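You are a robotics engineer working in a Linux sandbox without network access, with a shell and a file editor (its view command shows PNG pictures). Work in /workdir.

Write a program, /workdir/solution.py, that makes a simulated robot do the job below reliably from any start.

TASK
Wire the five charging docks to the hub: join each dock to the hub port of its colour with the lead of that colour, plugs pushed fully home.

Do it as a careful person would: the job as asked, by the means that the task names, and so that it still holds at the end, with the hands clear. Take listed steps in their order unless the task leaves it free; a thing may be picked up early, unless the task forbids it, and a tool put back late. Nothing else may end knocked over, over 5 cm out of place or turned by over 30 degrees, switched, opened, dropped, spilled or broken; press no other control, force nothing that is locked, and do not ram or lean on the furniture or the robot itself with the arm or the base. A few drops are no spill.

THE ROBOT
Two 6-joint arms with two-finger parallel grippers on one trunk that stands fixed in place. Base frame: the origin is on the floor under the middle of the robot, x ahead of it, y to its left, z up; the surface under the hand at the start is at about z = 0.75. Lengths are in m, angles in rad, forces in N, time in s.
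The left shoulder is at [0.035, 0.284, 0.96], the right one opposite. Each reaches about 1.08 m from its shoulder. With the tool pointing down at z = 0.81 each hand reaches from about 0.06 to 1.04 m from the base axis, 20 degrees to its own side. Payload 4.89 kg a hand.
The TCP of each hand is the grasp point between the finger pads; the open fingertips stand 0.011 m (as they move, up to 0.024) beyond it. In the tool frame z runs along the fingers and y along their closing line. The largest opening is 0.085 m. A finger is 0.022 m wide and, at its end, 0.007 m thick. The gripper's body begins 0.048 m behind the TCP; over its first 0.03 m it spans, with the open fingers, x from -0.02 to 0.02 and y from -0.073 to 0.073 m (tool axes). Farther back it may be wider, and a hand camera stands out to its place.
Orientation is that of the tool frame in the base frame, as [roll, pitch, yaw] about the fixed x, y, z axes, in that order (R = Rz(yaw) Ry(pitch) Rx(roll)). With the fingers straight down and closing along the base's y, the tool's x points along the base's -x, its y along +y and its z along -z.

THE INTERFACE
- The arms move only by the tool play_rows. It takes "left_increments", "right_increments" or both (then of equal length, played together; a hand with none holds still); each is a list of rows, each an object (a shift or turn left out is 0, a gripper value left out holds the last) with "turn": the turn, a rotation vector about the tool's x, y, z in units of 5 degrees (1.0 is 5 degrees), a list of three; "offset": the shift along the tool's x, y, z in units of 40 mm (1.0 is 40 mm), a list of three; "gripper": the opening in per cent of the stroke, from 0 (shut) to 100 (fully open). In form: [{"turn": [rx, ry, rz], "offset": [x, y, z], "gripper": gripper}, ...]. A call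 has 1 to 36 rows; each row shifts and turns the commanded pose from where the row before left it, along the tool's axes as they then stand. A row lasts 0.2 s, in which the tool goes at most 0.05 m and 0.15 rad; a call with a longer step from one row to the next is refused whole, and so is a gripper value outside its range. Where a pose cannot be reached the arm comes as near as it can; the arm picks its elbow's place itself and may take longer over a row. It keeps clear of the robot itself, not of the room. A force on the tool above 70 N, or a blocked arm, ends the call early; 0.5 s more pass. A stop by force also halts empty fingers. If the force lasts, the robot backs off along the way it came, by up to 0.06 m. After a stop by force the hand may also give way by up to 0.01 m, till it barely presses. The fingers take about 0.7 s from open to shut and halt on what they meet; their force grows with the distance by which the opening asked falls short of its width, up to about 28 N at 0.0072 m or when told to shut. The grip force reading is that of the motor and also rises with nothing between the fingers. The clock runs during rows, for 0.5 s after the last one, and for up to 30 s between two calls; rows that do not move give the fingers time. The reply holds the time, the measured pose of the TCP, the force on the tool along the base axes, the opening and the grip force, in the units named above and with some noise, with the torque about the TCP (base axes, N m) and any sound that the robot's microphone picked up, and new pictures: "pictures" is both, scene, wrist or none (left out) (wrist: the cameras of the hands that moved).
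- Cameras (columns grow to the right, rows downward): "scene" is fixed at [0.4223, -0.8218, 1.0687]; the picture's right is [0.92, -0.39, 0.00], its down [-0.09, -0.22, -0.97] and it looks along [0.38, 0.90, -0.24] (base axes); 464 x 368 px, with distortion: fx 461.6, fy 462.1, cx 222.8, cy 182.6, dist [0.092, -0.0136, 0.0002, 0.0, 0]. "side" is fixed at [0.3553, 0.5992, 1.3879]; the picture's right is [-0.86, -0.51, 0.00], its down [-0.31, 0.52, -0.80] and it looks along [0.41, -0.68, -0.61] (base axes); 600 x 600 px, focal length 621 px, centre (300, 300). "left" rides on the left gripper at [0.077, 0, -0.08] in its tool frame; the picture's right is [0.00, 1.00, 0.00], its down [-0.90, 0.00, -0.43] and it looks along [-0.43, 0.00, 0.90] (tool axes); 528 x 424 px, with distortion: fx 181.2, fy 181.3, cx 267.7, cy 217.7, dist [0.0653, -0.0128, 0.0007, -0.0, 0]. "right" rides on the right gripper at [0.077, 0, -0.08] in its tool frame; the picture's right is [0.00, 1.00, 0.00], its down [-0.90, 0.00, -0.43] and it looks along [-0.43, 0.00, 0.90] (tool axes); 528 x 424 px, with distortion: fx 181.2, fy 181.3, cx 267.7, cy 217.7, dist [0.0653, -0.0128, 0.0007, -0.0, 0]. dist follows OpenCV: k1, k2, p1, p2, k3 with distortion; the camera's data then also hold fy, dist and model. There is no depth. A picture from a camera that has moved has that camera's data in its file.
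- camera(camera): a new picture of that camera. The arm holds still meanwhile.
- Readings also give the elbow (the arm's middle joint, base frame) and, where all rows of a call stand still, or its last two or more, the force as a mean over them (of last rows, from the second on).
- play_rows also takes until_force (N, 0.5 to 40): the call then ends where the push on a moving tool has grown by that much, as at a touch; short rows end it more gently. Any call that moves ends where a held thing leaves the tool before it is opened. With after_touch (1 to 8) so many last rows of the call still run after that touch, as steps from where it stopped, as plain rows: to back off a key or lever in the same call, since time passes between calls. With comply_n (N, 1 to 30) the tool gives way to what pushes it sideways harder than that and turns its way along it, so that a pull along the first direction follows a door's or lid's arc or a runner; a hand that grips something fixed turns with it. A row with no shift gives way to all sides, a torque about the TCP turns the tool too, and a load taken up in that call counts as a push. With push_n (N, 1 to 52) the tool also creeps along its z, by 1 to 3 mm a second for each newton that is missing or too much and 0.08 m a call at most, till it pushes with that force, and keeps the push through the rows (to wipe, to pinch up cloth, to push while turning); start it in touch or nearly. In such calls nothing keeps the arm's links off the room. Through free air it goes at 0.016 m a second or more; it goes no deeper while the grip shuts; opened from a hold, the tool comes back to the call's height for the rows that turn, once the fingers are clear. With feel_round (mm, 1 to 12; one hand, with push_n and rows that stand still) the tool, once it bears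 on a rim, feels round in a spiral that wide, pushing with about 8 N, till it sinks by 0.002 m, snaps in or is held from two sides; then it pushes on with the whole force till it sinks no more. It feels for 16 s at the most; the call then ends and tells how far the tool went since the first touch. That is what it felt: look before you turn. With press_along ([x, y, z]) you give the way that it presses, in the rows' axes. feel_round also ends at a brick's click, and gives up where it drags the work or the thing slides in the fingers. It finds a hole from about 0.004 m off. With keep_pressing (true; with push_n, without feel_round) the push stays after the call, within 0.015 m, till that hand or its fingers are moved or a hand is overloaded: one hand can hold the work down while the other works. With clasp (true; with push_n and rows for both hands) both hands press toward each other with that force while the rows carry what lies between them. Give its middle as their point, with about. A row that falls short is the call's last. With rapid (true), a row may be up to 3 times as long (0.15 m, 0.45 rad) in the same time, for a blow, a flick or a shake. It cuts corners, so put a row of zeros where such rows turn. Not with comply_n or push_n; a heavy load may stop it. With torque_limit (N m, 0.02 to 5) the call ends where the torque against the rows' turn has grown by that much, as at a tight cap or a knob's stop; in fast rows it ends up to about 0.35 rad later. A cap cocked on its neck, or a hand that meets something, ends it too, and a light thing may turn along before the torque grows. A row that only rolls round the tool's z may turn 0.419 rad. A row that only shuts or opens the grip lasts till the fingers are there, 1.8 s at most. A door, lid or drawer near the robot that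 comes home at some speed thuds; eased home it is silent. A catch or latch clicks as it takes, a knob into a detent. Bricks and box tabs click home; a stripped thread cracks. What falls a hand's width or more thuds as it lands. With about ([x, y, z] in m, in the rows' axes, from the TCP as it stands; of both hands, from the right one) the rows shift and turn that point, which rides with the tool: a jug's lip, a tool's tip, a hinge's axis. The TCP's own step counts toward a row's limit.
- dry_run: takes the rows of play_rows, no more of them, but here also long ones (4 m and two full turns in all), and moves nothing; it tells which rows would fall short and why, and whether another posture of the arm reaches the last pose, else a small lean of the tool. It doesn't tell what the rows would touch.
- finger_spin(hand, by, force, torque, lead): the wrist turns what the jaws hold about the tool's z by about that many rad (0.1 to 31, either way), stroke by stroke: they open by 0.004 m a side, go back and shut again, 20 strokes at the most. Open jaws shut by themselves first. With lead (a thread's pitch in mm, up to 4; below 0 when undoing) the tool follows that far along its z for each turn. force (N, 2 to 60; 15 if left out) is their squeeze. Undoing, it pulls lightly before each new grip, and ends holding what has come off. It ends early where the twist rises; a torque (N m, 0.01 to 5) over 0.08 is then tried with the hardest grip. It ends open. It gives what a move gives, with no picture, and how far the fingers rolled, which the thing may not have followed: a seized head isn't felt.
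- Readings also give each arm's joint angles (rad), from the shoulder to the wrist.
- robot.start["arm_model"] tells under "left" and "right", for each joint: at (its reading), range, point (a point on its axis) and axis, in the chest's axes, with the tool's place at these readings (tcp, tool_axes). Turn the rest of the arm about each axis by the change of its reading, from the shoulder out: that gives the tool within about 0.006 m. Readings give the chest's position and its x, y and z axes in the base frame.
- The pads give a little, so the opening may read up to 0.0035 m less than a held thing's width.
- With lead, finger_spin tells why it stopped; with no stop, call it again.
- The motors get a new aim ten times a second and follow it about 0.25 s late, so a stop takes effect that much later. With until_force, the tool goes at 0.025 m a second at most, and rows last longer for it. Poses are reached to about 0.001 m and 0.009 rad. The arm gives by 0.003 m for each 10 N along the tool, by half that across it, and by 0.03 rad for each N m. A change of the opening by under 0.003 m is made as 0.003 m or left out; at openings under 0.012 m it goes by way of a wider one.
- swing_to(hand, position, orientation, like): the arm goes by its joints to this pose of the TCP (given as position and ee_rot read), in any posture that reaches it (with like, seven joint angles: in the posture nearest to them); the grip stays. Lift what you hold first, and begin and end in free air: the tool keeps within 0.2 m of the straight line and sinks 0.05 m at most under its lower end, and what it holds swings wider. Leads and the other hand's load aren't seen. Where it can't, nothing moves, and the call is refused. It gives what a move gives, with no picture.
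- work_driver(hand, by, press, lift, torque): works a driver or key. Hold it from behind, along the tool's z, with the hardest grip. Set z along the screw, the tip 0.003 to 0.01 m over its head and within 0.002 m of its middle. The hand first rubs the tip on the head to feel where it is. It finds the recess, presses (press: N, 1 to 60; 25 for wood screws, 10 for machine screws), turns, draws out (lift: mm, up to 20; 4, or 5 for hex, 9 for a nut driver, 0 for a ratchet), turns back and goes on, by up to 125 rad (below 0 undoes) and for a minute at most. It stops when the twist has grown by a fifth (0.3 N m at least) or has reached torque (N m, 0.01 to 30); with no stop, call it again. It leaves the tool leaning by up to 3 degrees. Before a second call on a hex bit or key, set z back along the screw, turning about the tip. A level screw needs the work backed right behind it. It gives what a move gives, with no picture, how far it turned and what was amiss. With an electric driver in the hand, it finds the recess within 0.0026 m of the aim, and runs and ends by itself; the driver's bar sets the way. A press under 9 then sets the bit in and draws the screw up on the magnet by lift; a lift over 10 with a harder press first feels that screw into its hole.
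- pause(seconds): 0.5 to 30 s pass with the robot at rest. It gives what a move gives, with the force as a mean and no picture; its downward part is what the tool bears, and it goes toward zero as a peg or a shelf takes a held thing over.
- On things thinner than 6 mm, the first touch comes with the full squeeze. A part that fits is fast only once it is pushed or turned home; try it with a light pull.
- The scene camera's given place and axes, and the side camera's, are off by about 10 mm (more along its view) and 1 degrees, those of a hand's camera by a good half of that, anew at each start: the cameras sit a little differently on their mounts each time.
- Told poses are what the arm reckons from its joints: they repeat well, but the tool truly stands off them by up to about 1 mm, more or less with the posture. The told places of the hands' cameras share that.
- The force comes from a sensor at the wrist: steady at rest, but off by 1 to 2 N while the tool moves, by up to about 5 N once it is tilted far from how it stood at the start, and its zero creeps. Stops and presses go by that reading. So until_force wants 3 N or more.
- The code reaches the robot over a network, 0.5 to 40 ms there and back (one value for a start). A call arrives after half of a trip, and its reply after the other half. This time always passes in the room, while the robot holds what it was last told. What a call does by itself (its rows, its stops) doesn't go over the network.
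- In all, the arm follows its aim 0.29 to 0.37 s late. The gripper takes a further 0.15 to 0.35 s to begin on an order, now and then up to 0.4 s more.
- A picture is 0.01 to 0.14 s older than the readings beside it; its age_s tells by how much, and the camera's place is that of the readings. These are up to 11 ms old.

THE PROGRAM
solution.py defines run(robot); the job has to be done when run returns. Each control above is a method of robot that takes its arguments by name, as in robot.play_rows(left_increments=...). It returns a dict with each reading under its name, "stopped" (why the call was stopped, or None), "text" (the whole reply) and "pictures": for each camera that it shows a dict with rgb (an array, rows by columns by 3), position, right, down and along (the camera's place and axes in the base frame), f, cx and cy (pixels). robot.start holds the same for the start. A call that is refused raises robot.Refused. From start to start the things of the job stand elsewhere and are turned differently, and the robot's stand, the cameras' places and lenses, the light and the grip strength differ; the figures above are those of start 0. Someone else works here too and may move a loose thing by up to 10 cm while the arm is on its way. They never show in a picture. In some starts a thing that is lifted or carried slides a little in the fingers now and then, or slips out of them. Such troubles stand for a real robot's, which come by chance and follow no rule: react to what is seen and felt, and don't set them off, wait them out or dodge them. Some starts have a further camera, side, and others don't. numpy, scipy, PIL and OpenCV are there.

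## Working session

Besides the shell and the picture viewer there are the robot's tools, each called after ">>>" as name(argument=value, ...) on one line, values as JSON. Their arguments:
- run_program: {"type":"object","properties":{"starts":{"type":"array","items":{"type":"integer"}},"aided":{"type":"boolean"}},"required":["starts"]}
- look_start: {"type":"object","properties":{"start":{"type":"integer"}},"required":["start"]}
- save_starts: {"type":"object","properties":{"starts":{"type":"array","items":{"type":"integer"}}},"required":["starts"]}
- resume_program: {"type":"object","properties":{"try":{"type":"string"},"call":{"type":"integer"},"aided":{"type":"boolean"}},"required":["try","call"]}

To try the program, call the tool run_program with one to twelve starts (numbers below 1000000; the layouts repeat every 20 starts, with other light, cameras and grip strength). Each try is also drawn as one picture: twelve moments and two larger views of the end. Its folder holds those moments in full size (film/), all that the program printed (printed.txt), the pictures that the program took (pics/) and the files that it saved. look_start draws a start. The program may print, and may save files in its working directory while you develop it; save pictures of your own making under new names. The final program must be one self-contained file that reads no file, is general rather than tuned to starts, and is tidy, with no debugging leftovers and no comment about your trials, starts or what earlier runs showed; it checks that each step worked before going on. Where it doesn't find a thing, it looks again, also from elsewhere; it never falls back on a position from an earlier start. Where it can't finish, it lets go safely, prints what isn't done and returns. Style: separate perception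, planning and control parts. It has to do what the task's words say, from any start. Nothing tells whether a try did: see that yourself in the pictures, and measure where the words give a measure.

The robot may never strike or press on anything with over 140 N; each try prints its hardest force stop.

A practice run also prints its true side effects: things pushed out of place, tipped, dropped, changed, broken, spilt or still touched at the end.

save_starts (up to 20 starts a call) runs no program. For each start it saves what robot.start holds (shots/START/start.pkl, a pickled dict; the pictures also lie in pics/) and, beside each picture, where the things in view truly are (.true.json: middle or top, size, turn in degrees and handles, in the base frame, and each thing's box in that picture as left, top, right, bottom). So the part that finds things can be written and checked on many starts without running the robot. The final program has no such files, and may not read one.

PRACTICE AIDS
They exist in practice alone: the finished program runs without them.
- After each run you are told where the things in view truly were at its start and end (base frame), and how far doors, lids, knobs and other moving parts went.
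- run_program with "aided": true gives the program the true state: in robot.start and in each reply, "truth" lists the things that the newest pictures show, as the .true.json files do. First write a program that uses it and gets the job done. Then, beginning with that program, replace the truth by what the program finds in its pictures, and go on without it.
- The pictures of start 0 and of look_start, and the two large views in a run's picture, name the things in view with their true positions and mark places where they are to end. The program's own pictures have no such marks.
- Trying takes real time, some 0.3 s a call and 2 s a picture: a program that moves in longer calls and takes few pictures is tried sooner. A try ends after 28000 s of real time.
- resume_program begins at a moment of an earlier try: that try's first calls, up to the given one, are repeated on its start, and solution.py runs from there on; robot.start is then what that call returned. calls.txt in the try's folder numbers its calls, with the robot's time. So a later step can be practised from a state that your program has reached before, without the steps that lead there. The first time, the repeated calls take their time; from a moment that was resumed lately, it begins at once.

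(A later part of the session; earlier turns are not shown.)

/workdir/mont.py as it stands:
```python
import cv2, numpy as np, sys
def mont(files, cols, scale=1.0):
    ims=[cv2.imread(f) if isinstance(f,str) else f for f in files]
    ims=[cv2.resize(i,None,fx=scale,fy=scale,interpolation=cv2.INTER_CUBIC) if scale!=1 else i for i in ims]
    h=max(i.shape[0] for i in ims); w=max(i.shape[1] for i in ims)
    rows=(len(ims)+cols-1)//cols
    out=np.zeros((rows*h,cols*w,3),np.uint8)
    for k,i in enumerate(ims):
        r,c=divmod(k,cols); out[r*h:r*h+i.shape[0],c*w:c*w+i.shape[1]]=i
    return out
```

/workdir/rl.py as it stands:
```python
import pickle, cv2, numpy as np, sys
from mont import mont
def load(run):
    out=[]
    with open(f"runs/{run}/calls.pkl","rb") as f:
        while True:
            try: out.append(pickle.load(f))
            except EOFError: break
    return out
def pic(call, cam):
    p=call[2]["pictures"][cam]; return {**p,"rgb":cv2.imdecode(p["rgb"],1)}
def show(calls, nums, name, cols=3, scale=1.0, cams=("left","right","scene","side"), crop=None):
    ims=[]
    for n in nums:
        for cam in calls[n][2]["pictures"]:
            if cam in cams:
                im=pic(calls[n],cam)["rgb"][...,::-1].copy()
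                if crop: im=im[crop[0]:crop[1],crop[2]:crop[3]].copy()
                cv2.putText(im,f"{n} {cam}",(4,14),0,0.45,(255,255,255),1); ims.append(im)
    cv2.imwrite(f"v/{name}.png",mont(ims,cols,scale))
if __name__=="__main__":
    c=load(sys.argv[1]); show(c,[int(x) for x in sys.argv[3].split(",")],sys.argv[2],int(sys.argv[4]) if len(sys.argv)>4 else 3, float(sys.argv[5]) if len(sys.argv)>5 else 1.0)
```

>>> run_program(starts=[210,211,212,213,214,215,216,217,218,219])

```text
start 210: the program ran to its end; ended at 858 s after 441 calls; force stops 0; side effects: none; picture: runs/026_start210/film.png
truly, at the start (base frame, m): blue charging lead middle [0.733, 0.117, 0.752]; wide blue plug middle [0.86, 0.127, 0.754], turned -69.0 degrees; small blue plug middle [0.834, 0.192, 0.754], turned -69.0 degrees; red charging lead middle [0.672, 0.006, 0.752]; wide red plug middle [0.782, -0.059, 0.754], turned -104.0 degrees; small red plug middle [0.798, 0.009, 0.754], turned -104.0 degrees; orange charging lead middle [0.681, -0.147, 0.752]; wide orange plug middle [0.807, -0.155, 0.754], turned -110.0 degrees; small orange plug middle [0.783, -0.22, 0.754], turned -110.0 degrees; yellow charging lead middle [0.724, -0.248, 0.752]; wide yellow plug middle [0.827, -0.322, 0.754], turned -110.0 degrees; small yellow plug middle [0.85, -0.256, 0.754], turned -110.0 degrees; green charging lead middle [0.637, -0.41, 0.752]; wide green plug middle [0.764, -0.404, 0.754], turned -103.0 degrees; small green plug middle [0.746, -0.472, 0.754], turned -103.0 degrees; docked smartwatch middle [0.948, -0.365, 0.814], turned -90.0 degrees
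truly, at the end (base frame, m): blue charging lead middle [0.772, -0.097, 0.769]; wide blue plug middle [0.887, -0.185, 0.788], turned -91.0 degrees; small blue plug middle [0.886, -0.005, 0.788], turned -90.0 degrees; red charging lead middle [0.8, 0.014, 0.768]; wide red plug middle [0.887, -0.145, 0.788], turned -90.0 degrees; small red plug middle [0.886, 0.175, 0.788], turned -89.0 degrees; orange charging lead middle [0.778, -0.34, 0.771]; wide orange plug middle [0.887, -0.225, 0.788], turned -90.0 degrees; small orange plug middle [0.886, -0.455, 0.788], turned -91.0 degrees; yellow charging lead middle [0.774, -0.014, 0.768]; wide yellow plug middle [0.887, -0.105, 0.788], turned -90.0 degrees; small yellow plug middle [0.886, 0.085, 0.788], turned -90.0 degrees; green charging lead middle [0.768, -0.323, 0.767]; wide green plug middle [0.887, -0.265, 0.788], turned -90.0 degrees; small green plug middle [0.886, -0.365, 0.788], turned -90.0 degrees; docked smartwatch middle [0.948, -0.455, 0.814], turned -90.0 degrees
Done: all ten plugs are home.

start 211: the program ran to its end; ended at 860 s after 445 calls; force stops 0; side effects: none; picture: runs/026_start211/film.png
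truly, at the start (base frame, m): blue charging lead middle [0.669, 0.129, 0.752]; wide blue plug middle [0.795, 0.115, 0.754], turned -80.0 degrees; small blue plug middle [0.782, 0.184, 0.754], turned -80.0 degrees; red charging lead middle [0.685, -0.019, 0.752]; wide red plug middle [0.806, -0.059, 0.754], turned -92.0 degrees; small red plug middle [0.808, 0.011, 0.754], turned -92.0 degrees; orange charging lead middle [0.732, -0.173, 0.752]; wide orange plug middle [0.84, -0.106, 0.754], turned -74.0 degrees; small orange plug middle [0.858, -0.174, 0.754], turned -74.0 degrees; yellow charging lead middle [0.687, -0.22, 0.753]; wide yellow plug middle [0.815, -0.226, 0.754], turned -77.0 degrees; small yellow plug middle [0.796, -0.158, 0.754], turned -77.0 degrees; green charging lead middle [0.69, -0.4, 0.752]; wide green plug middle [0.809, -0.445, 0.754], turned -126.0 degrees; small green plug middle [0.766, -0.5, 0.754], turned -126.0 degrees
truly, at the end (base frame, m): blue charging lead middle [0.772, -0.095, 0.769]; wide blue plug middle [0.887, -0.185, 0.788], turned -90.0 degrees; small blue plug middle [0.886, -0.005, 0.788], turned -90.0 degrees; red charging lead middle [0.8, 0.014, 0.769]; wide red plug middle [0.887, -0.145, 0.788], turned -90.0 degrees; small red plug middle [0.886, 0.175, 0.788], turned -90.0 degrees; orange charging lead middle [0.778, -0.34, 0.771]; wide orange plug middle [0.887, -0.225, 0.788], turned -90.0 degrees; small orange plug middle [0.886, -0.455, 0.788], turned -90.0 degrees; yellow charging lead middle [0.774, -0.014, 0.768]; wide yellow plug middle [0.887, -0.105, 0.788], turned -90.0 degrees; small yellow plug middle [0.886, 0.085, 0.788], turned -90.0 degrees; green charging lead middle [0.768, -0.32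, 0.767]; wide green plug middle [0.887, -0.265, 0.788], turned -90.0 degrees; small green plug middle [0.886, -0.365, 0.788], turned -90.0 degrees; docked smartwatch middle [0.948, -0.455, 0.814], turned -90.0 degrees
Done: all ten plugs are home.

start 212: the program ran to its end; ended at 821 s after 430 calls; force stops 0; side effects: none; picture: runs/026_start212/film.png
truly, at the start (base frame, m): blue charging lead middle [0.66, 0.245, 0.752]; wide blue plug middle [0.737, 0.144, 0.754], turned -127.0 degrees; small blue plug middle [0.778, 0.201, 0.754], turned -127.0 degrees; red charging lead middle [0.726, 0.011, 0.752]; wide red plug middle [0.85, 0.036, 0.754], turned -63.0 degrees; small red plug middle [0.817, 0.098, 0.754], turned -63.0 degrees; orange charging lead middle [0.675, -0.099, 0.752]; wide orange plug middle [0.802, -0.11, 0.754], turned -111.0 degrees; small orange plug middle [0.775, -0.175, 0.754], turned -111.0 degrees; yellow charging lead middle [0.736, -0.333, 0.752]; wide yellow plug middle [0.859, -0.365, 0.754], turned -89.0 degrees; small yellow plug middle [0.856, -0.295, 0.754], turned -89.0 degrees; green charging lead middle [0.593, -0.385, 0.751]; wide green plug middle [0.72, -0.396, 0.754], turned -111.0 degrees; small green plug middle [0.694, -0.461, 0.754], turned -111.0 degrees; docked smartwatch middle [0.948, -0.365, 0.814], turned -90.0 degrees
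truly, at the end (base frame, m): blue charging lead middle [0.772, -0.095, 0.768]; wide blue plug middle [0.887, -0.185, 0.788], turned -91.0 degrees; small blue plug middle [0.886, -0.005, 0.787], turned -90.0 degrees; red charging lead middle [0.8, 0.015, 0.768]; wide red plug middle [0.887, -0.145, 0.788], turned -91.0 degrees; small red plug middle [0.886, 0.175, 0.788], turned -90.0 degrees; orange charging lead middle [0.778, -0.34, 0.771]; wide orange plug middle [0.887, -0.225, 0.788], turned -90.0 degrees; small orange plug middle [0.886, -0.455, 0.788], turned -90.0 degrees; yellow charging lead middle [0.774, -0.014, 0.768]; wide yellow plug middle [0.887, -0.105, 0.788], turned -90.0 degrees; small yellow plug middle [0.886, 0.085, 0.788], turned -90.0 degrees; green charging lead middle [0.768, -0.318, 0.767]; wide green plug middle [0.887, -0.265, 0.788], turned -90.0 degrees; small green plug middle [0.886, -0.365, 0.788], turned -90.0 degrees; docked smartwatch middle [0.948, -0.455, 0.814], turned -90.0 degrees
Done: all ten plugs are home.

start 213: the program ran to its end; ended at 765 s after 400 calls; force stops 0; side effects: none; picture: runs/026_start213/film.png
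truly, at the start (base frame, m): blue charging lead middle [0.656, 0.261, 0.752]; wide blue plug middle [0.751, 0.177, 0.754], turned -115.0 degrees; small blue plug middle [0.78, 0.241, 0.754], turned -115.0 degrees; red charging lead middle [0.744, 0.125, 0.752]; wide red plug middle [0.866, 0.144, 0.754], turned -70.0 degrees; small red plug middle [0.841, 0.209, 0.754], turned -70.0 degrees; orange charging lead middle [0.72, 0.034, 0.752]; wide orange plug middle [0.836, 0.079, 0.754], turned -75.0 degrees; small orange plug middle [0.845, 0.016, 0.754], turned -84.0 degrees; yellow charging lead middle [0.678, -0.058, 0.752]; wide yellow plug middle [0.786, -0.121, 0.754], turned -108.0 degrees; small yellow plug middle [0.804, -0.057, 0.754], turned -102.0 degrees; green charging lead middle [0.634, -0.352, 0.752]; wide green plug middle [0.746, -0.292, 0.754], turned -78.0 degrees; small green plug middle [0.76, -0.36, 0.754], turned -78.0 degrees; docked smartwatch middle [0.948, -0.265, 0.814], turned -90.0 degrees
truly, at the end (base frame, m): blue charging lead middle [0.772, 0.003, 0.769]; wide blue plug middle [0.887, -0.085, 0.788], turned -90.0 degrees; small blue plug middle [0.886, 0.095, 0.788], turned -90.0 degrees; red charging lead middle [0.801, 0.112, 0.769]; wide red plug middle [0.887, -0.045, 0.788], turned -90.0 degrees; small red plug middle [0.886, 0.275, 0.788], turned -89.0 degrees; orange charging lead middle [0.779, -0.238, 0.771]; wide orange plug middle [0.887, -0.125, 0.789], turned -90.0 degrees; small orange plug middle [0.886, -0.355, 0.788], turned -90.0 degrees; yellow charging lead middle [0.774, 0.087, 0.768]; wide yellow plug middle [0.887, -0.005, 0.788], turned -90.0 degrees; small yellow plug middle [0.886, 0.185,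 0.788], turned -90.0 degrees; green charging lead middle [0.768, -0.209, 0.767]; wide green plug middle [0.887, -0.165, 0.788], turned -90.0 degrees; small green plug middle [0.886, -0.265, 0.788], turned -90.0 degrees; docked smartwatch middle [0.948, -0.355, 0.814], turned -90.0 degrees
Done: all ten plugs are home.

start 214: the program ran to its end; ended at 877 s after 450 calls; force stops 0; side effects: none; picture: runs/026_start214/film.png
truly, at the start (base frame, m): blue charging lead middle [0.606, 0.212, 0.752]; wide blue plug middle [0.727, 0.173, 0.754], turned -92.0 degrees; small blue plug middle [0.728, 0.243, 0.754], turned -92.0 degrees; red charging lead middle [0.704, -0.041, 0.752]; wide red plug middle [0.821, -0.091, 0.754], turned -97.0 degrees; small red plug middle [0.829, -0.021, 0.754], turned -97.0 degrees; orange charging lead middle [0.7, -0.09, 0.753]; wide orange plug middle [0.822, -0.055, 0.754], turned -90.0 degrees; small orange plug middle [0.821, -0.125, 0.754], turned -90.0 degrees; yellow charging lead middle [0.668, -0.248, 0.752]; wide yellow plug middle [0.794, -0.236, 0.754], turned -69.0 degrees; small yellow plug middle [0.768, -0.171, 0.754], turned -69.0 degrees; green charging lead middle [0.642, -0.428, 0.752]; wide green plug middle [0.749, -0.359, 0.754], turned -73.0 degrees; small green plug middle [0.768, -0.427, 0.754], turned -73.0 degrees; docked smartwatch middle [0.948, -0.315, 0.814], turned -90.0 degrees
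truly, at the end (base frame, m): blue charging lead middle [0.772, -0.046, 0.769]; wide blue plug middle [0.887, -0.135, 0.788], turned -90.0 degrees; small blue plug middle [0.886, 0.045, 0.788], turned -90.0 degrees; red charging lead middle [0.8, 0.064, 0.769]; wide red plug middle [0.887, -0.095, 0.788], turned -91.0 degrees; small red plug middle [0.886, 0.225, 0.788], turned -90.0 degrees; orange charging lead middle [0.778, -0.29, 0.771]; wide orange plug middle [0.887, -0.175, 0.788], turned -90.0 degrees; small orange plug middle [0.886, -0.405, 0.788], turned -90.0 degrees; yellow charging lead middle [0.773, 0.035, 0.768]; wide yellow plug middle [0.887, -0.055, 0.788], turned -90.0 degrees; small yellow plug middle [0.885, 0.134, 0.788], turned -88.0 degrees; green charging lead middle [0.768, -0.261, 0.767]; wide green plug middle [0.887, -0.215, 0.788], turned -90.0 degrees; small green plug middle [0.886, -0.315, 0.788], turned -90.0 degrees; docked smartwatch middle [0.948, -0.405, 0.814], turned -90.0 degrees
Done: all ten plugs are home.

start 215: the program ran to its end; ended at 858 s after 453 calls; force stops 0; side effects: none; picture: runs/026_start215/film.png
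truly, at the start (base frame, m): blue charging lead middle [0.668, 0.196, 0.752]; wide blue plug middle [0.795, 0.192, 0.754], turned -76.0 degrees; small blue plug middle [0.777, 0.259, 0.754], turned -76.0 degrees; red charging lead middle [0.707, 0.031, 0.752]; wide red plug middle [0.83, 0.064, 0.754], turned -59.0 degrees; small red plug middle [0.793, 0.123, 0.754], turned -59.0 degrees; orange charging lead middle [0.696, -0.094, 0.752]; wide orange plug middle [0.807, -0.032, 0.754], turned -76.0 degrees; small orange plug middle [0.823, -0.101, 0.754], turned -76.0 degrees; yellow charging lead middle [0.636, -0.163, 0.753]; wide yellow plug middle [0.765, -0.167, 0.754], turned -76.0 degrees; small yellow plug middle [0.742, -0.1, 0.754], turned -77.0 degrees; green charging lead middle [0.712, -0.25, 0.752]; wide green plug middle [0.837, -0.232, 0.754], turned -98.0 degrees; small green plug middle [0.827, -0.301, 0.754], turned -98.0 degrees; docked smartwatch middle [0.948, -0.405, 0.814], turned -90.0 degrees
truly, at the end (base frame, m): blue charging lead middle [0.772, -0.045, 0.769]; wide blue plug middle [0.887, -0.135, 0.788], turned -90.0 degrees; small blue plug middle [0.886, 0.045, 0.788], turned -90.0 degrees; red charging lead middle [0.8, 0.065, 0.769]; wide red plug middle [0.887, -0.095, 0.788], turned -90.0 degrees; small red plug middle [0.886, 0.225, 0.788], turned -89.0 degrees; orange charging lead middle [0.778, -0.291, 0.771]; wide orange plug middle [0.887, -0.175, 0.788], turned -90.0 degrees; small orange plug middle [0.886, -0.405, 0.788], turned -90.0 degrees; yellow charging lead middle [0.774, 0.036, 0.768]; wide yellow plug middle [0.887, -0.055, 0.788], turned -90.0 degrees; small yellow plug middle [0.886, 0.135, 0.788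], turned -90.0 degrees; green charging lead middle [0.768, -0.271, 0.767]; wide green plug middle [0.887, -0.215, 0.788], turned -90.0 degrees; small green plug middle [0.886, -0.315, 0.788], turned -90.0 degrees; docked smartwatch middle [0.948, -0.405, 0.814], turned -90.0 degrees
Done: all ten plugs are home.

start 216: the program ran to its end; ended at 799 s after 428 calls; force stops 0; side effects: none; picture: runs/026_start216/film.png
truly, at the start (base frame, m): blue charging lead middle [0.589, 0.201, 0.75]; wide blue plug middle [0.694, 0.119, 0.754], turned -113.0 degrees; small blue plug middle [0.707, 0.19, 0.754], turned -118.0 degrees; red charging lead middle [0.682, 0.196, 0.752]; wide red plug middle [0.783, 0.118, 0.754], turned -111.0 degrees; small red plug middle [0.807, 0.184, 0.754], turned -111.0 degrees; orange charging lead middle [0.701, 0.047, 0.752]; wide orange plug middle [0.828, 0.057, 0.754], turned -101.0 degrees; small orange plug middle [0.813, -0.011, 0.754], turned -101.0 degrees; yellow charging lead middle [0.631, -0.124, 0.752]; wide yellow plug middle [0.741, -0.188, 0.754], turned -104.0 degrees; small yellow plug middle [0.757, -0.12, 0.754], turned -104.0 degrees; green charging lead middle [0.637, -0.309, 0.752]; wide green plug middle [0.758, -0.272, 0.754], turned -89.0 degrees; small green plug middle [0.758, -0.343, 0.754], turned -89.0 degrees; docked smartwatch middle [0.948, 0.275, 0.814], turned -90.0 degrees
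truly, at the end (base frame, m): blue charging lead middle [0.773, 0.003, 0.767]; wide blue plug middle [0.887, -0.085, 0.788], turned -90.0 degrees; small blue plug middle [0.886, 0.094, 0.788], turned -88.0 degrees; red charging lead middle [0.799, 0.115, 0.771]; wide red plug middle [0.887, -0.045, 0.788], turned -90.0 degrees; small red plug middle [0.886, 0.275, 0.788], turned -89.0 degrees; orange charging lead middle [0.778, -0.239, 0.771]; wide orange plug middle [0.887, -0.125, 0.788], turned -90.0 degrees; small orange plug middle [0.886, -0.355, 0.788], turned -90.0 degrees; yellow charging lead middle [0.773, 0.092, 0.769]; wide yellow plug middle [0.887, -0.005, 0.788], turned -90.0 degrees; small yellow plug middle [0.886, 0.185, 0.788], turned -89.0 degrees; green charging lead middle [0.768, -0.212, 0.767]; wide green plug middle [0.887, -0.165, 0.788], turned -90.0 degrees; small green plug middle [0.886, -0.265, 0.788], turned -90.0 degrees; docked smartwatch middle [0.948, -0.355, 0.814], turned -90.0 degrees
Done: all ten plugs are home.

start 217: the program ran to its end; ended at 936 s after 491 calls; force stops 0; side effects: none; picture: runs/026_start217/film.png
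truly, at the start (base frame, m): blue charging lead middle [0.737, 0.383, 0.752]; wide blue plug middle [0.829, 0.296, 0.754], turned -117.0 degrees; small blue plug middle [0.86, 0.359, 0.754], turned -117.0 degrees; red charging lead middle [0.662, 0.13, 0.752]; wide red plug middle [0.781, 0.085, 0.754], turned -95.0 degrees; small red plug middle [0.785, 0.155, 0.754], turned -95.0 degrees; orange charging lead middle [0.687, -0.066, 0.752]; wide orange plug middle [0.792, -0.035, 0.754], turned -68.0 degrees; small orange plug middle [0.817, -0.101, 0.754], turned -68.0 degrees; yellow charging lead middle [0.626, -0.122, 0.752]; wide yellow plug middle [0.737, -0.185, 0.754], turned -104.0 degrees; small yellow plug middle [0.752, -0.116, 0.754], turned -104.0 degrees; green charging lead middle [0.658, -0.332, 0.752]; wide green plug middle [0.765, -0.263, 0.754], turned -73.0 degrees; small green plug middle [0.784, -0.331, 0.754], turned -73.0 degrees
truly, at the end (base frame, m): blue charging lead middle [0.772, 0.007, 0.77]; wide blue plug middle [0.887, -0.085, 0.788], turned -90.0 degrees; small blue plug middle [0.886, 0.095, 0.788], turned -90.0 degrees; red charging lead middle [0.8, 0.115, 0.768]; wide red plug middle [0.887, -0.045, 0.788], turned -90.0 degrees; small red plug middle [0.886, 0.275, 0.788], turned -89.0 degrees; orange charging lead middle [0.781, -0.225, 0.772]; wide orange plug middle [0.887, -0.125, 0.788], turned -90.0 degrees; small orange plug middle [0.886, -0.355, 0.788], turned -90.0 degrees; yellow charging lead middle [0.777, 0.087, 0.768]; wide yellow plug middle [0.887, -0.005, 0.788], turned -90.0 degrees; small yellow plug middle [0.886, 0.185, 0.788], turned -89.0 degrees; green charging lead middle [0.768, -0.217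, 0.767]; wide green plug middle [0.887, -0.165, 0.788], turned -90.0 degrees; small green plug middle [0.886, -0.265, 0.788], turned -90.0 degrees; docked smartwatch middle [0.948, -0.355, 0.814], turned -90.0 degrees
Done: all ten plugs are home.

start 218: the program ran to its end; ended at 925 s after 470 calls; force stops 0; side effects: none; picture: runs/026_start218/film.png
truly, at the start (base frame, m): blue charging lead middle [0.678, 0.238, 0.752]; wide blue plug middle [0.794, 0.186, 0.754], turned -98.0 degrees; small blue plug middle [0.802, 0.256, 0.754], turned -98.0 degrees; red charging lead middle [0.674, 0.131, 0.752]; wide red plug middle [0.746, 0.026, 0.754], turned -130.0 degrees; small red plug middle [0.789, 0.081, 0.754], turned -130.0 degrees; orange charging lead middle [0.712, -0.037, 0.752]; wide orange plug middle [0.834, 0.016, 0.754], turned -94.0 degrees; small orange plug middle [0.827, -0.054, 0.754], turned -94.0 degrees; yellow charging lead middle [0.686, -0.191, 0.752]; wide yellow plug middle [0.775, -0.282, 0.754], turned -119.0 degrees; small yellow plug middle [0.809, -0.22, 0.754], turned -119.0 degrees; green charging lead middle [0.663, -0.397, 0.752]; wide green plug middle [0.79, -0.4, 0.754], turned -107.0 degrees; small green plug middle [0.768, -0.466, 0.754], turned -107.0 degrees
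truly, at the end (base frame, m): blue charging lead middle [0.772, -0.043, 0.769]; wide blue plug middle [0.887, -0.135, 0.788], turned -90.0 degrees; small blue plug middle [0.886, 0.045, 0.788], turned -90.0 degrees; red charging lead middle [0.8, 0.065, 0.769]; wide red plug middle [0.887, -0.095, 0.788], turned -90.0 degrees; small red plug middle [0.886, 0.225, 0.788], turned -89.0 degrees; orange charging lead middle [0.78, -0.299, 0.771]; wide orange plug middle [0.887, -0.175, 0.788], turned -90.0 degrees; small orange plug middle [0.886, -0.405, 0.788], turned -91.0 degrees; yellow charging lead middle [0.774, 0.035, 0.768]; wide yellow plug middle [0.887, -0.055, 0.788], turned -90.0 degrees; small yellow plug middle [0.886, 0.135, 0.788], turned -90.0 degrees; green charging lead middle [0.768, -0.27, 0.767]; wide green plug middle [0.887, -0.215, 0.788], turned -90.0 degrees; small green plug middle [0.886, -0.315, 0.788], turned -90.0 degrees; docked smartwatch middle [0.948, -0.405, 0.814], turned -90.0 degrees
Done: all ten plugs are home.

start 219: the program ran to its end; ended at 789 s after 409 calls; force stops 0; side effects: none; picture: runs/026_start219/film.png
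truly, at the start (base frame, m): blue charging lead middle [0.625, 0.209, 0.752]; wide blue plug middle [0.751, 0.194, 0.754], turned -81.0 degrees; small blue plug middle [0.739, 0.263, 0.754], turned -81.0 degrees; red charging lead middle [0.726, 0.095, 0.752]; wide red plug middle [0.844, 0.047, 0.754], turned -96.0 degrees; small red plug middle [0.851, 0.117, 0.754], turned -96.0 degrees; orange charging lead middle [0.655, 0.001, 0.752]; wide orange plug middle [0.782, 0.006, 0.754], turned -104.0 degrees; small orange plug middle [0.764, -0.061, 0.754], turned -104.0 degrees; yellow charging lead middle [0.697, -0.126, 0.752]; wide yellow plug middle [0.798, -0.203, 0.754], turned -111.0 degrees; small yellow plug middle [0.822, -0.137, 0.754], turned -111.0 degrees; green charging lead middle [0.681, -0.429, 0.752]; wide green plug middle [0.779, -0.349, 0.754], turned -66.0 degrees; small green plug middle [0.806, -0.414, 0.754], turned -66.0 degrees; docked smartwatch middle [0.948, 0.275, 0.814], turned -90.0 degrees
truly, at the end (base frame, m): blue charging lead middle [0.772, 0.003, 0.769]; wide blue plug middle [0.887, -0.085, 0.788], turned -90.0 degrees; small blue plug middle [0.886, 0.095, 0.788], turned -90.0 degrees; red charging lead middle [0.8, 0.115, 0.769]; wide red plug middle [0.887, -0.045, 0.788], turned -90.0 degrees; small red plug middle [0.886, 0.275, 0.788], turned -89.0 degrees; orange charging lead middle [0.778, -0.24, 0.771]; wide orange plug middle [0.887, -0.125, 0.787], turned -90.0 degrees; small orange plug middle [0.886, -0.355, 0.788], turned -91.0 degrees; yellow charging lead middle [0.774, 0.088, 0.768]; wide yellow plug middle [0.887, -0.005, 0.788], turned -90.0 degrees; small yellow plug middle [0.886, 0.185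, 0.788], turned -90.0 degrees; green charging lead middle [0.768, -0.213, 0.767]; wide green plug middle [0.887, -0.165, 0.788], turned -90.0 degrees; small green plug middle [0.886, -0.265, 0.788], turned -90.0 degrees; docked smartwatch middle [0.948, -0.355, 0.814], turned -90.0 degrees
Done: all ten plugs are home.
```

View /workdir/runs/026_start214/film.png

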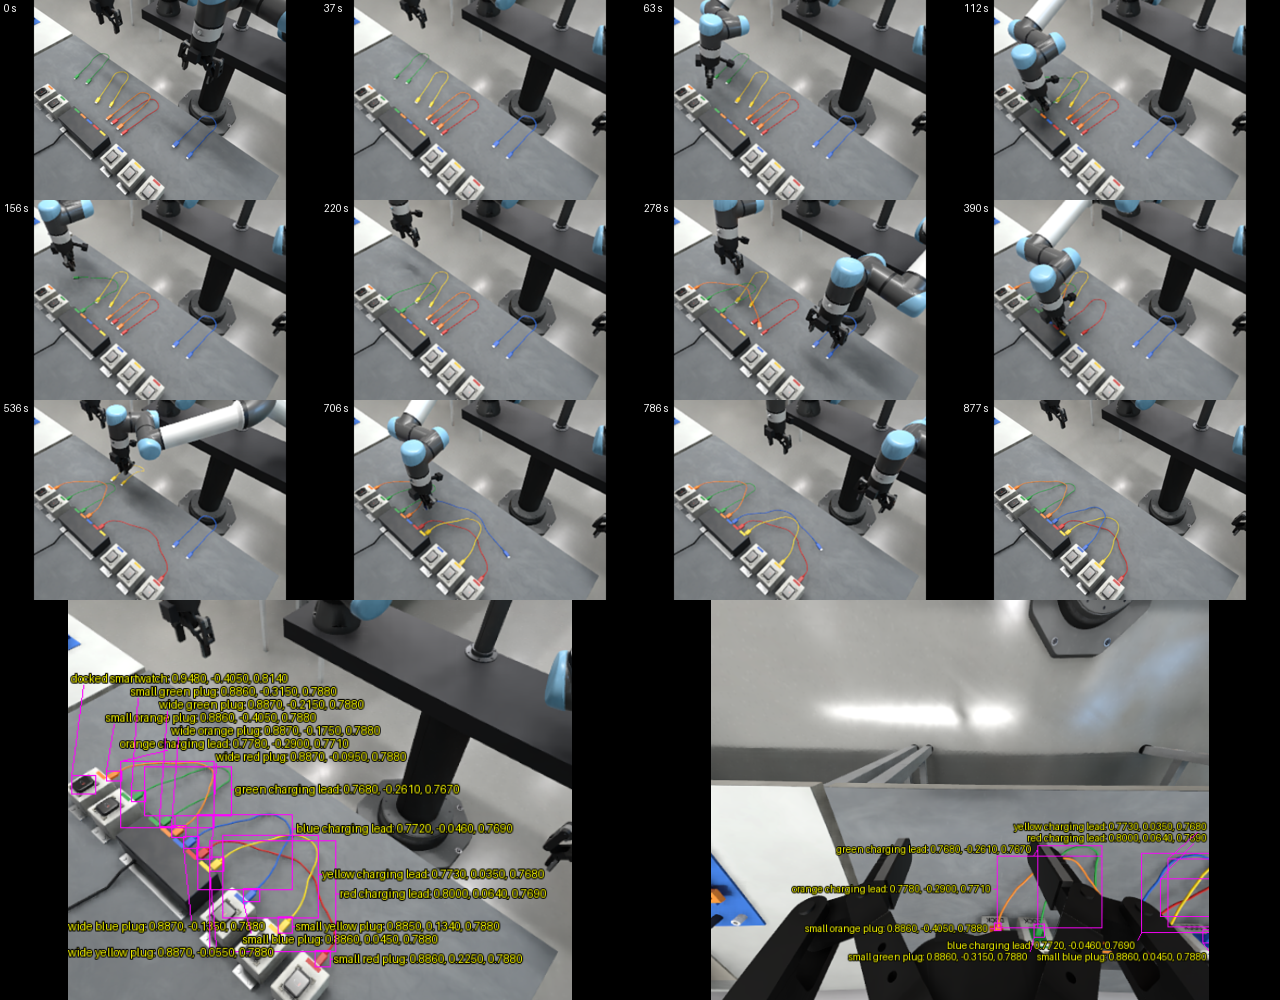

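```bash
cd /workdir && ls runs/026_start214 runs/026_start214/film; ls runs/026_start214/pics | wc -l; head -5 runs/026_start214/calls.txt; cat seatcmp.py | head -60; ls src; wc -l src/*
```

```text
runs/026_start214:
calls.txt
film
film.png
pics
printed.txt
solution.py

runs/026_start214/film:
00_0s.png
01_37s.png
02_63s.png
03_112s.png
04_156s.png
05_220s.png
06_278s.png
07_390s.png
08_536s.png
09_706s.png
10_786s.png
11_877s.png
526
1 2.0 s play_rows
2 4.2 s play_rows
3 7.1 s play_rows
4 9.9 s play_rows
5 11.9 s play_rows
"""refits every close look at a seated plug with several builds"""
import sys, re, importlib, numpy as np, cv2
from rl import load, pic
from vb import records
from mont import mont
M = [importlib.import_module(n) for n in sys.argv[1].split(",")]; A = []; ims = []
for run in sys.argv[2:]:
    c = load(run); r = records(run)[0]
    for l in open(f"runs/{run}/log.txt"):
        g = re.match(r"\[(\d+) \d+\]\s+seat \('(\w+)', '(\w+)'\) (\S+) \S+ f\S+ (.*)", l)
        if not g: continue
        n, key = int(g[1]), (g[2], g[3]); h = list(c[n][2]["pictures"])[0]; out = []
        for m in M:
            port = m.Pose(r["ports"][h][key], r["row"][1]); V = [m.View(pic(c[i], h), r["mount"][h], True) for i in (n - 1, n)]
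            p = m.fit_seated_plug(V, key, port); out.append(np.nan if p is None else -port.local(p.p)[0] * 1e3)
        A.append(out)
        if not np.max(out) < 0.7:
            print(run, n, key, h, np.round(out, 1), g[5])
            x, y = np.rint(V[1].project(port.slid(x=-0.014).p)).astype(int)
            crop = lambda im: cv2.resize(np.pad(im, ((60, 60), (60, 60), (0, 0)))[y:y + 120, x + 10:x + 110], None, fx=2, fy=2, interpolation=0)
            ims += [crop(pic(c[n], h)["rgb"][..., ::-1]), crop(np.dstack([(V[1].cover(key[0]) * 255).astype(np.uint8)] * 3))]
A = np.array(A); print(len(A), "mean", np.nanmean(A, 0).round(2), "sd", np.nanstd(A, 0).round(2), "max", np.nanmax(A, 0).round(2), "unseen", np.isnan(A).sum(0))
if ims: cv2.imwrite("v/a.png", mont(ims[:12], 6, 1.0))
a_head.py
b_perception.py
c_planning.old
c_planning.py
d_control.old
d_control.py
z_dev.py
    98 src/a_head.py
   613 src/b_perception.py
   227 src/c_planning.old
   488 src/c_planning.py
   359 src/d_control.old
   463 src/d_control.py
    73 src/z_dev.py
  2321 total
```

```bash
cd /workdir && grep -n "^def \|^class \|^    def " solution.py
```

```text
44:def turn(yaw=0.0, pitch=0.0, roll=0.0):
48:def pointing(heading):
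53:def grid(*axes):
58:class Pose:
61:    def __init__(self, p, R=np.eye(3)):
64:    def __matmul__(self, other):
67:    def inverse(self):
70:    def apply(self, points):
73:    def local(self, points):
76:    def slid(self, x=0.0, y=0.0, z=0.0):
80:    def shifted(self, shift):
83:    def raised(self, height):
87:    def yaw(self):
91:    def pitch(self):
95:    def roll(self):
103:def white_balanced(rgb, clipped):
113:def restored_red(rgb, clipped):
124:class View:
129:    def __init__(self, picture, mount, fingers_wide):
154:    def set_mount(self, mount):
158:    def mask(self, colour):
161:    def strength(self, colour):
166:    def cover(self, colour):
176:    def ridge(self, colour, pixels, layer=0):
188:    def project(self, points):
198:    def hit(self, pixel, origin, normal):
205:    def scale(self, point):
210:    def in_frame(self, pixels):
215:    def unhidden(self, pixels):
222:    def sample(image, pixels):
231:class Sighting:
238:def find_slots(view):
273:def row_frame(points):
281:def find_row(views):
294:def calibrate(sightings, row):
310:    def residuals(x):
331:class Plug:
340:    def key(self):
344:    def on_side(self):
348:    def span(self):
357:def body_corners(pose, width):
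363:def outside_hull(corners, pixels):
371:def outside_plug(view, pose, width, scale, pixels):
384:def pixels_on_plug(view, colour, pose, width, margin, usable):
398:def fit_plug(views, colour, pose, width, doubt, usable=View.unhidden):
408:    def decode(x):
413:    def differences(x, patches, softness):
419:    def residuals(x, patches, softness):
433:def find_again(view, plug, guess, usable):
446:def body_ends(view, colour, pose, width):
461:def fit_seated_plug(views, key, port):
465:    def off_plate(view, pixels):
488:def plug_axis(pose):
493:def find_cord(view, colour, pose):
502:def splices(first, second):
515:class Lead:
522:    def from_end(self, kind):
526:    def anchored(self):
531:    def whole(self):
538:class Crossing:
544:class Bench:
550:    def __init__(self, views, row, ports, seated):
559:    def _support(self, colour, points, layer=0):
574:    def _follow(self, colour, points, heading):
596:    def _seeds(self, colour):
609:    def _traces(self, colour):
622:    def _trim(self, colour, points):
637:    def _fit(self, colour, pose):
651:    def _plug_at(self, colour, points, likely):
665:    def _lead_along(self, colour, line):
682:    def _find_lead(self, colour):
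695:    def _hidden_by(self, points, colour):
701:    def _cross(self, a, b):
729:def tool_at(pose, tilt):
736:def tool_on_cord(pose):
741:def as_gripped(pose, table):
753:def tool_in_row(row, x, y, z, yaw=0.0, tilt=0.0, roll=0.0):
757:def calibration_poses(row, first, last):
770:def survey_poses(row, variant):
780:class Reach:
785:    def __init__(self, start, hand):
796:    def covers(self, tool, margin=0.018):
805:    def nearest(self, tool):
813:def outline(lead):
820:def crossing_counts(start, ends, line):
827:def finger_room(grip, opening, obstacles):
834:def trailed(nodes, drag, pinched, steps, count):
859:class Outcome(Enum):
869:class Carry:
880:    def colour(self):
885:class Draw:
894:class Planner:
904:    def __init__(self, bench, reach, seated, outcomes, last_lifted):
908:    def _plan_view(self, points):
911:    def _foreign(self, lead):
914:    def _loose_kinds(self, lead):
917:    def _uppers(self, lead):
927:    def _trapped(self, lead, shapes):
940:    def _clears_housings(self, tool, opening):
949:    def _inserters(self, key):
956:    def _carries(self, lead, plug):
978:    def _apart(self, lead, kind, points=None):
984:    def _leading_kinds(self, lead):
989:    def _cells(self):
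993:    def _free_spot(self, job):
1019:    def _carry(self, lead):
1032:    def _meetings(self, lead, kind, other):
1039:    def _unhookings(self, lead, kind, other):
1063:    def _unhook(self):
1072:    def _anchors(self, lead):
1077:    def _pinches(self, lead):
1093:    def _shape_costs(self, lead, shapes):
1112:    def _draw(self, lead, least):
1150:    def _burial(self, lead, colour):
1160:    def _tugging(self, crossing):
1168:    def _order(self):
1186:    def _advance(self, lead):
1195:    def choose(self):
1204:class Setback(Exception):
1208:class Caught(Setback):
1212:class Arms:
1217:    def __init__(self, robot):
1222:    def pose(self, hand):
1225:    def force(self, hand):
1228:    def opening(self, hand):
1231:    def heard(self, *sounds):
1234:    def view(self, hand):
1240:    def _fell_short(self, hand):
1247:    def _play(self, rows, look, **options):
1259:    def _row(self, hand, target, left):
1267:    def move(self, targets, step=0.04, opening=None, guard=None, look=False):
1287:    def place(self, hand, target, tolerance=0.002, **options):
1298:    def grip(self, hand, opening, look=False):
1303:class Hold:
1309:class Wiring:
1317:    def __init__(self, robot):
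1327:    def park(self, hand):
1332:    def free_the_way(self, hand):
1335:    def look_from(self, poses):
1340:    def find_rough_row(self):
1352:    def find_ports(self):
1377:    def survey(self, first):
1387:    def inspect(self, key):
1409:    def reconcile(self, bench):
1420:    def come_down(self, hand, tool, look=False):
1433:    def let_go(self, hand):
1450:    def draw(self, job):
1475:    def locate(self, hand, plug, guess, usable):
1482:    def pick(self, job):
1504:    def has_slid(self, job, hold):
1510:    def take_to(self, job, target, look=False):
1518:    def rise(self, job):
1522:    def lay_down(self, job, spot):
1536:    def push(self, job, hold):
1560:    def plug_in(self, job, hold):
1578:    def press_home(self, job, hold):
1585:    def carry(self, job, hold):
1603:    def attempt(self, job):
1621:    def do(self, job):
1630:    def next_job(self, idle):
1636:    def work(self):
1653:def run(robot):
```

```bash
cd /workdir && sed -n 1,43p solution.py && sed -n 440,487p solution.py && sed -n 1377,1450p solution.py && sed -n 1536,1662p solution.py
```

```text
"""Wires five charging docks to a hub with the leads of their colours.

Perception: the hand cameras find the ports (which also calibrates the camera
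mounts), trace the cords, fit the plugs and tell which lead lies on which.
Planning: picks the next job: to carry a plug to its port or to a place where
the other hand can take it, to unhook two leads, or to draw a lead along the
table until its plugs lie free.
Control: moves the arms, checks each step and looks again after every job.
"""
from collections import Counter
from dataclasses import dataclass, replace
from enum import Enum, auto
from itertools import combinations, permutations

import cv2
import numpy as np
from scipy import ndimage
from scipy.optimize import least_squares
from scipy.spatial import cKDTree
from scipy.spatial.transform import Rotation

HANDS = ("left", "right")
SIDE = {"left": 1.0, "right": -1.0}
HUES = {"red": (-25, 11), "orange": (11, 38), "yellow": (38, 75),
        "green": (90, 175), "blue": (195, 255)}
COLOURS = tuple(HUES)
KINDS = ("wide", "small")              # wide plugs go to the hub, small ones to the docks
KEYS = tuple((colour, kind) for colour in COLOURS for kind in KINDS)

# The parts.  A plug's frame sits in the front face of its body, x pointing out of the tip.
BODY_LENGTH, BODY_HEIGHT, BODY_ROUNDING = 0.0257, 0.0082, 0.0015
BODY_WIDTH = {"wide": 0.0165, "small": 0.0130}
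TIP_LENGTH = {"wide": 0.009, "small": 0.007}
SLEEVE_END, SLEEVE_RADII, CORD_RADIUS = 0.035, (0.0043, 0.00275), 0.0022
LEAD_LENGTH = 0.485                    # from the front of one body to that of the other
SLOT_HEIGHT, PLATE_HALF, HOUSING_HEIGHT = 0.038, 0.017, 0.062
ROUGH_TABLE_HEIGHT, TABLE_DEPTH = 0.75, 0.325      # the latter in front of the ports

# The gripper.
STROKE, FINGER_REACH, FINGER_HALF_WIDTH, FINGER_THICKNESS = 0.085, 0.0236, 0.011, 0.007
FINGERS_DOWN = np.diag([-1.0, 1.0, -1.0])


    pose, _, misfit = fit_plug([view], plug.colour, rolled, BODY_WIDTH[plug.kind], doubt, usable)
    if misfit > POOR_FIT or np.linalg.norm(pose.p - guess.p) > 0.008:
        return None
    return Pose([*pose.p[:2], guess.p[2]], turn(pose.yaw, guess.pitch))


def body_ends(view, colour, pose, width):
    """The picture rows of the front and the rear edge of a plug that is held between the fingers."""
    chroma = view.strength(colour) * (view.tint > 0)
    middle = view.project(pose.apply([-BODY_LENGTH / 2, 0, 0]))
    half = view.scale(pose.apply([-BODY_LENGTH, 0, 0])) * (width / 2 - 0.0008)
    steps, ends = np.arange(0, 30, 0.1), []
    for way, columns in ((1, [-2, 0, 2]), (-1, [-half, half])):
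        rows, across = np.meshgrid(middle[1] + way * steps, middle[0] + np.array(columns))
        profile = ndimage.map_coordinates(chroma, [rows, across], order=1).mean(axis=0)
        before = ndimage.maximum_filter1d(profile, 41, origin=20, mode="nearest")
        edge = np.argmax(profile < 0.5 * before)
        ends.append(middle[1] + way * steps[edge])
    return np.array(ends)


def fit_seated_plug(views, key, port):
    """The pose of the plug that sticks in a port, or None if there is none."""
    plate = port.apply(np.insert(grid([-1, 1], [-1, 1]) * PLATE_HALF, 0, 0, axis=1))

    def off_plate(view, pixels):
        return view.unhidden(pixels) & (outside_hull(view.project(plate), pixels) > 2)

    fits = []
    for yaw in (0.0, 0.25, -0.25):
        guess = (port @ Pose([0.003, 0, 0], turn(yaw))).slid(x=-0.004)
        fits.append(fit_plug(views, key[0], guess, BODY_WIDTH[key[1]],
                             (0.005, 0.001, 0.0002, 0.01, 0.01, 0.05, 1e-5), off_plate))
        if fits[0][2] < 0.18:
            break
    pose, _, misfit = min(fits, key=lambda fit: fit[2])
    ahead, beside, _ = port.local(pose.p)
    return pose if misfit < POOR_FIT and -TIP_LENGTH[key[1]] < ahead < 0.003 and abs(beside) < 0.004 else None


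# ---- leads ---------------------------------------------------------------------------

SPACING = 0.005         # of the points along a traced cord
PLUG_BULK = 0.15        # by so much a plug's body stands out in the map of bulk
EITHER_WIDTH = 0.0148   # between the widths of the two kinds of plug
FAR_AWAY = np.full((1, 3), 9.0)


    def survey(self, first):
        """Looks over the table, from further places while an unfinished lead is not seen whole."""
        views, wanted = [], {colour for colour, _ in set(KEYS) - self.seated}
        for variant in range(first, first + 3):
            views += [view for poses in survey_poses(self.row, variant) for view in self.look_from(poses)]
            bench = Bench(views, self.row, self.ports["right"], self.seated)
            if all(colour in bench.leads and bench.leads[colour].whole for colour in wanted):
                break
        return bench

    def inspect(self, key):
        """Looks at a port from close by and notes whether its plug is home; returns the plug's pose or None."""
        hand = "left" if self.ports["left"][key].p[1] > 0 else "right"
        port, outcomes, was_home = self.ports[hand][key], self.outcomes[key[0]], key in self.seated
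        proven = key in self.snapped and (was_home or outcomes.count(Outcome.PUSHED) > 1)
        self.free_the_way(hand)
        self.seated.discard(key)
        for back, aside in ((0.035, 0.018), (0.055, 0.010)):
            views = [self.look_from({hand: tool_in_row(port, -back, y, 0.062, tilt=0.3)})[0] for y in (-aside, aside)]
            pose = fit_seated_plug(views, key, port)
            if pose is not None:
                break
        else:
            self.snapped.discard(key)
            return None
        seat = port.inverse() @ pose
        if -seat.p[0] < (self.HOME_IF_PROVEN if proven else self.HOME) and abs(seat.yaw) < 0.14:
            self.seated.add(key)
            if not was_home:
                outcomes.clear()
        return pose

    def reconcile(self, bench):
        """Takes a close look wherever the survey disagrees with what is noted as home."""
        for lead in bench.leads.values():
            for kind, plug in lead.plugs.items():
                if plug is not None and plug.misfit < np.inf and plug.in_port != (plug.key in self.seated):
                    pose = self.inspect(plug.key)
                    if plug.in_port:
                        lead.plugs[kind] = pose and replace(plug, pose=pose)

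    # ---- the fingers at the table ----------------------------------------------------

    def come_down(self, hand, tool, look=False):
        """Lowers open fingers to a pose; returns by how much a touch has kept them above it."""
        arms = self.arms
        if not arms.place(hand, tool.raised(0.05), tolerance=0.001):
            raise Setback("the hand does not get there")
        if arms.move({hand: tool.raised(0.012)}, step=0.005, guard=6) and arms.move(
                {hand: tool}, step=0.0015, guard=4, look=look):
            return 0.0
        short = arms.pose(hand).p[2] - tool.p[2]
        if short > 0.004:
            raise Setback("something is in the fingers' way")
        return short + 0.0004

    def let_go(self, hand):
        """Takes the load off, opens the fingers a little and lifts them, giving way to what hangs on them."""
        arms = self.arms
        arms.move({hand: arms.pose(hand)}, step=0.004)
        if arms.reply[hand + "_grip_force"] > 5:
            arms.grip(hand, max(arms.opening(hand) + 0.007, PINCH_OPENING))
        for _ in range(6):
            tool, idle = arms.aim[hand], arms.force(hand)
            if arms.move({hand: tool.shifted(-0.025 * tool.R[:, 2])}, step=0.005, guard=6) and arms.move(
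                    {hand: arms.aim[hand].raised(self.table[hand] + 0.11 - arms.aim[hand].p[2])}, step=0.01, guard=6):
                return
            pull = (arms.force(hand) - idle) * [1, 1, 0]
            arms.move({hand: tool}, step=0.005, guard=6)
            arms.move({hand: tool.shifted(0.02 * pull / (np.linalg.norm(pull) + 1e-6))}, step=0.004, guard=4)

    # ---- drawing a lead --------------------------------------------------------------

    def draw(self, job):
    def push(self, job, hold):
        """Pushes a held plug into its port and on past the snap, harder after each failure; True if it is in."""
        arms, hand, key, tip = self.arms, job.hand, job.plug.key, TIP_LENGTH[job.plug.kind]
        port, idle, start = self.ports[hand][key], arms.force(hand), arms.aim[hand]
        harder = 8 * sum(outcome in (Outcome.FAILED, Outcome.PUSHED) for outcome in self.outcomes[job.colour])

        def gap():
            return -port.local(arms.pose(hand).apply(hold.pose.p))[0]

        ahead, peak = port.R[:, 0], 0.0
        for travel in max(gap() - tip, 0.0) + 0.0015 * np.arange(1, 31):
            moved = arms.move({hand: start.shifted(ahead * travel)}, step=0.002)
            force = (idle - arms.force(hand)) @ ahead
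            if arms.heard("snap", "click"):
                self.snapped.add(key)
            if key in self.snapped:
                limit = max(self.PUSH_AFTER_SNAP + harder, peak + 6)
            else:
                peak = max(peak, force)
                limit = self.PUSH_AT_MOUTH + harder if gap() > tip - 0.0025 else self.HARDEST_PUSH
            if not moved or gap() < -0.004 or force > min(limit, self.HARDEST_PUSH):
                break
        return key in self.snapped or (gap() < self.HOME and not self.has_slid(job, hold))

    def plug_in(self, job, hold):
        """Brings a held plug to its port and pushes it home, trying again beside a miss."""
        arms, hand = self.arms, job.hand
        port, tip = self.ports[hand][job.plug.key], TIP_LENGTH[job.plug.kind]
        self.take_to(job, port.slid(x=-STAGE_BACK, z=CARRY_HEIGHT - SLOT_HEIGHT) @ hold.pose.inverse(), look=True)
        for attempt, offset in enumerate(self.SEARCH):
            if self.has_slid(job, hold):
                raise Setback("the plug has slid in the fingers")
            ready = port.slid(-tip - 0.005, *(0.0017 * np.array(offset))) @ hold.pose.inverse()
            if attempt == 0:
                self.take_to(job, ready.raised(CARRY_HEIGHT - SLOT_HEIGHT))
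            if not arms.place(hand, ready, tolerance=0.0006, step=0.005, guard=6):
                raise Setback("the way to the port is not free")
            if self.push(job, hold):
                return
            arms.move({hand: ready}, step=0.004, look=True)
        raise Setback("the plug does not go into its port")

    def press_home(self, job, hold):
        """Sets a held plug that already sticks in its port straight, and pushes it in."""
        port = self.ports[job.hand][job.plug.key]
        straight = port.slid(x=min(port.local(job.plug.pose.p)[0], 0.0))
        self.arms.move({job.hand: straight @ hold.pose.inverse()}, step=0.002)
        self.push(job, hold)

    def carry(self, job, hold):
        """Takes a held plug to its port or its spot; if that fails, lays it down where it can be taken again."""
        self.last_lifted = job.colour
        self.snapped.discard(job.plug.key)
        try:
            self.rise(job)
            if job.to_port:
                self.plug_in(job, hold)
            else:
                self.lay_down(job, job.spot)
        except Setback as setback:
            if self.arms.opening(job.hand) > job.plug.span - 0.003:
                self.rise(job)
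                self.lay_down(job, job.plug.pose if isinstance(setback, Caught) else job.spot)
            raise

    # ---- the whole job ---------------------------------------------------------------

    def attempt(self, job):
        """Carries out a job and tells what came of it."""
        if_it_fails = Outcome.DRAWN if isinstance(job, Draw) else Outcome.MISSED
        try:
            if isinstance(job, Draw):
                self.draw(job)
                return Outcome.DRAWN
            hold = self.pick(job)
            if_it_fails = Outcome.FAILED
            if job.plug.in_port:
                self.press_home(job, hold)
                return Outcome.PUSHED
            self.carry(job, hold)
            return Outcome.PUSHED if job.to_port else Outcome.LAID
        except Setback as setback:
            print(f"{job.colour} lead: {setback}")
            return if_it_fails

    def do(self, job):
        """Attempts a job, leaves the hand clear and checks a plug that went in."""
        self.free_the_way(job.hand)
        outcome = self.attempt(job)
        self.let_go(job.hand)
        self.outcomes[job.colour].append(outcome)
        if outcome is Outcome.PUSHED:
            self.inspect(job.plug.key)

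    def next_job(self, idle):
        """Looks over the table and plans; the places looked from change with every job and every idle round."""
        bench = self.survey(idle + sum(map(len, self.outcomes.values())))
        self.reconcile(bench)
        return Planner(bench, self.reach, self.seated, self.outcomes, self.last_lifted).choose()

    def work(self):
        self.find_ports()
        idle = 0
        for _ in range(self.MAX_JOBS):
            if len(self.seated) == len(KEYS):
                for key in sorted(KEYS, key=lambda key: self.ports["left"][key].p[1]):
                    self.inspect(key)
                if len(self.seated) == len(KEYS):
                    return
            job = self.next_job(idle)
            idle = idle + 1 if job is None else 0
            if idle > 2:
                return
            if job is not None:
                self.do(job)


def run(robot):
    wiring = Wiring(robot)
    try:
        wiring.work()
    except Setback as setback:
        print(setback)
    for hand in HANDS:
        wiring.park(hand)
    missing = [f"{kind} {colour}" for colour, kind in KEYS if (colour, kind) not in wiring.seated]
    print("Not done, plugs not home: " + ", ".join(missing) if missing else "Done: all ten plugs are home.")
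```

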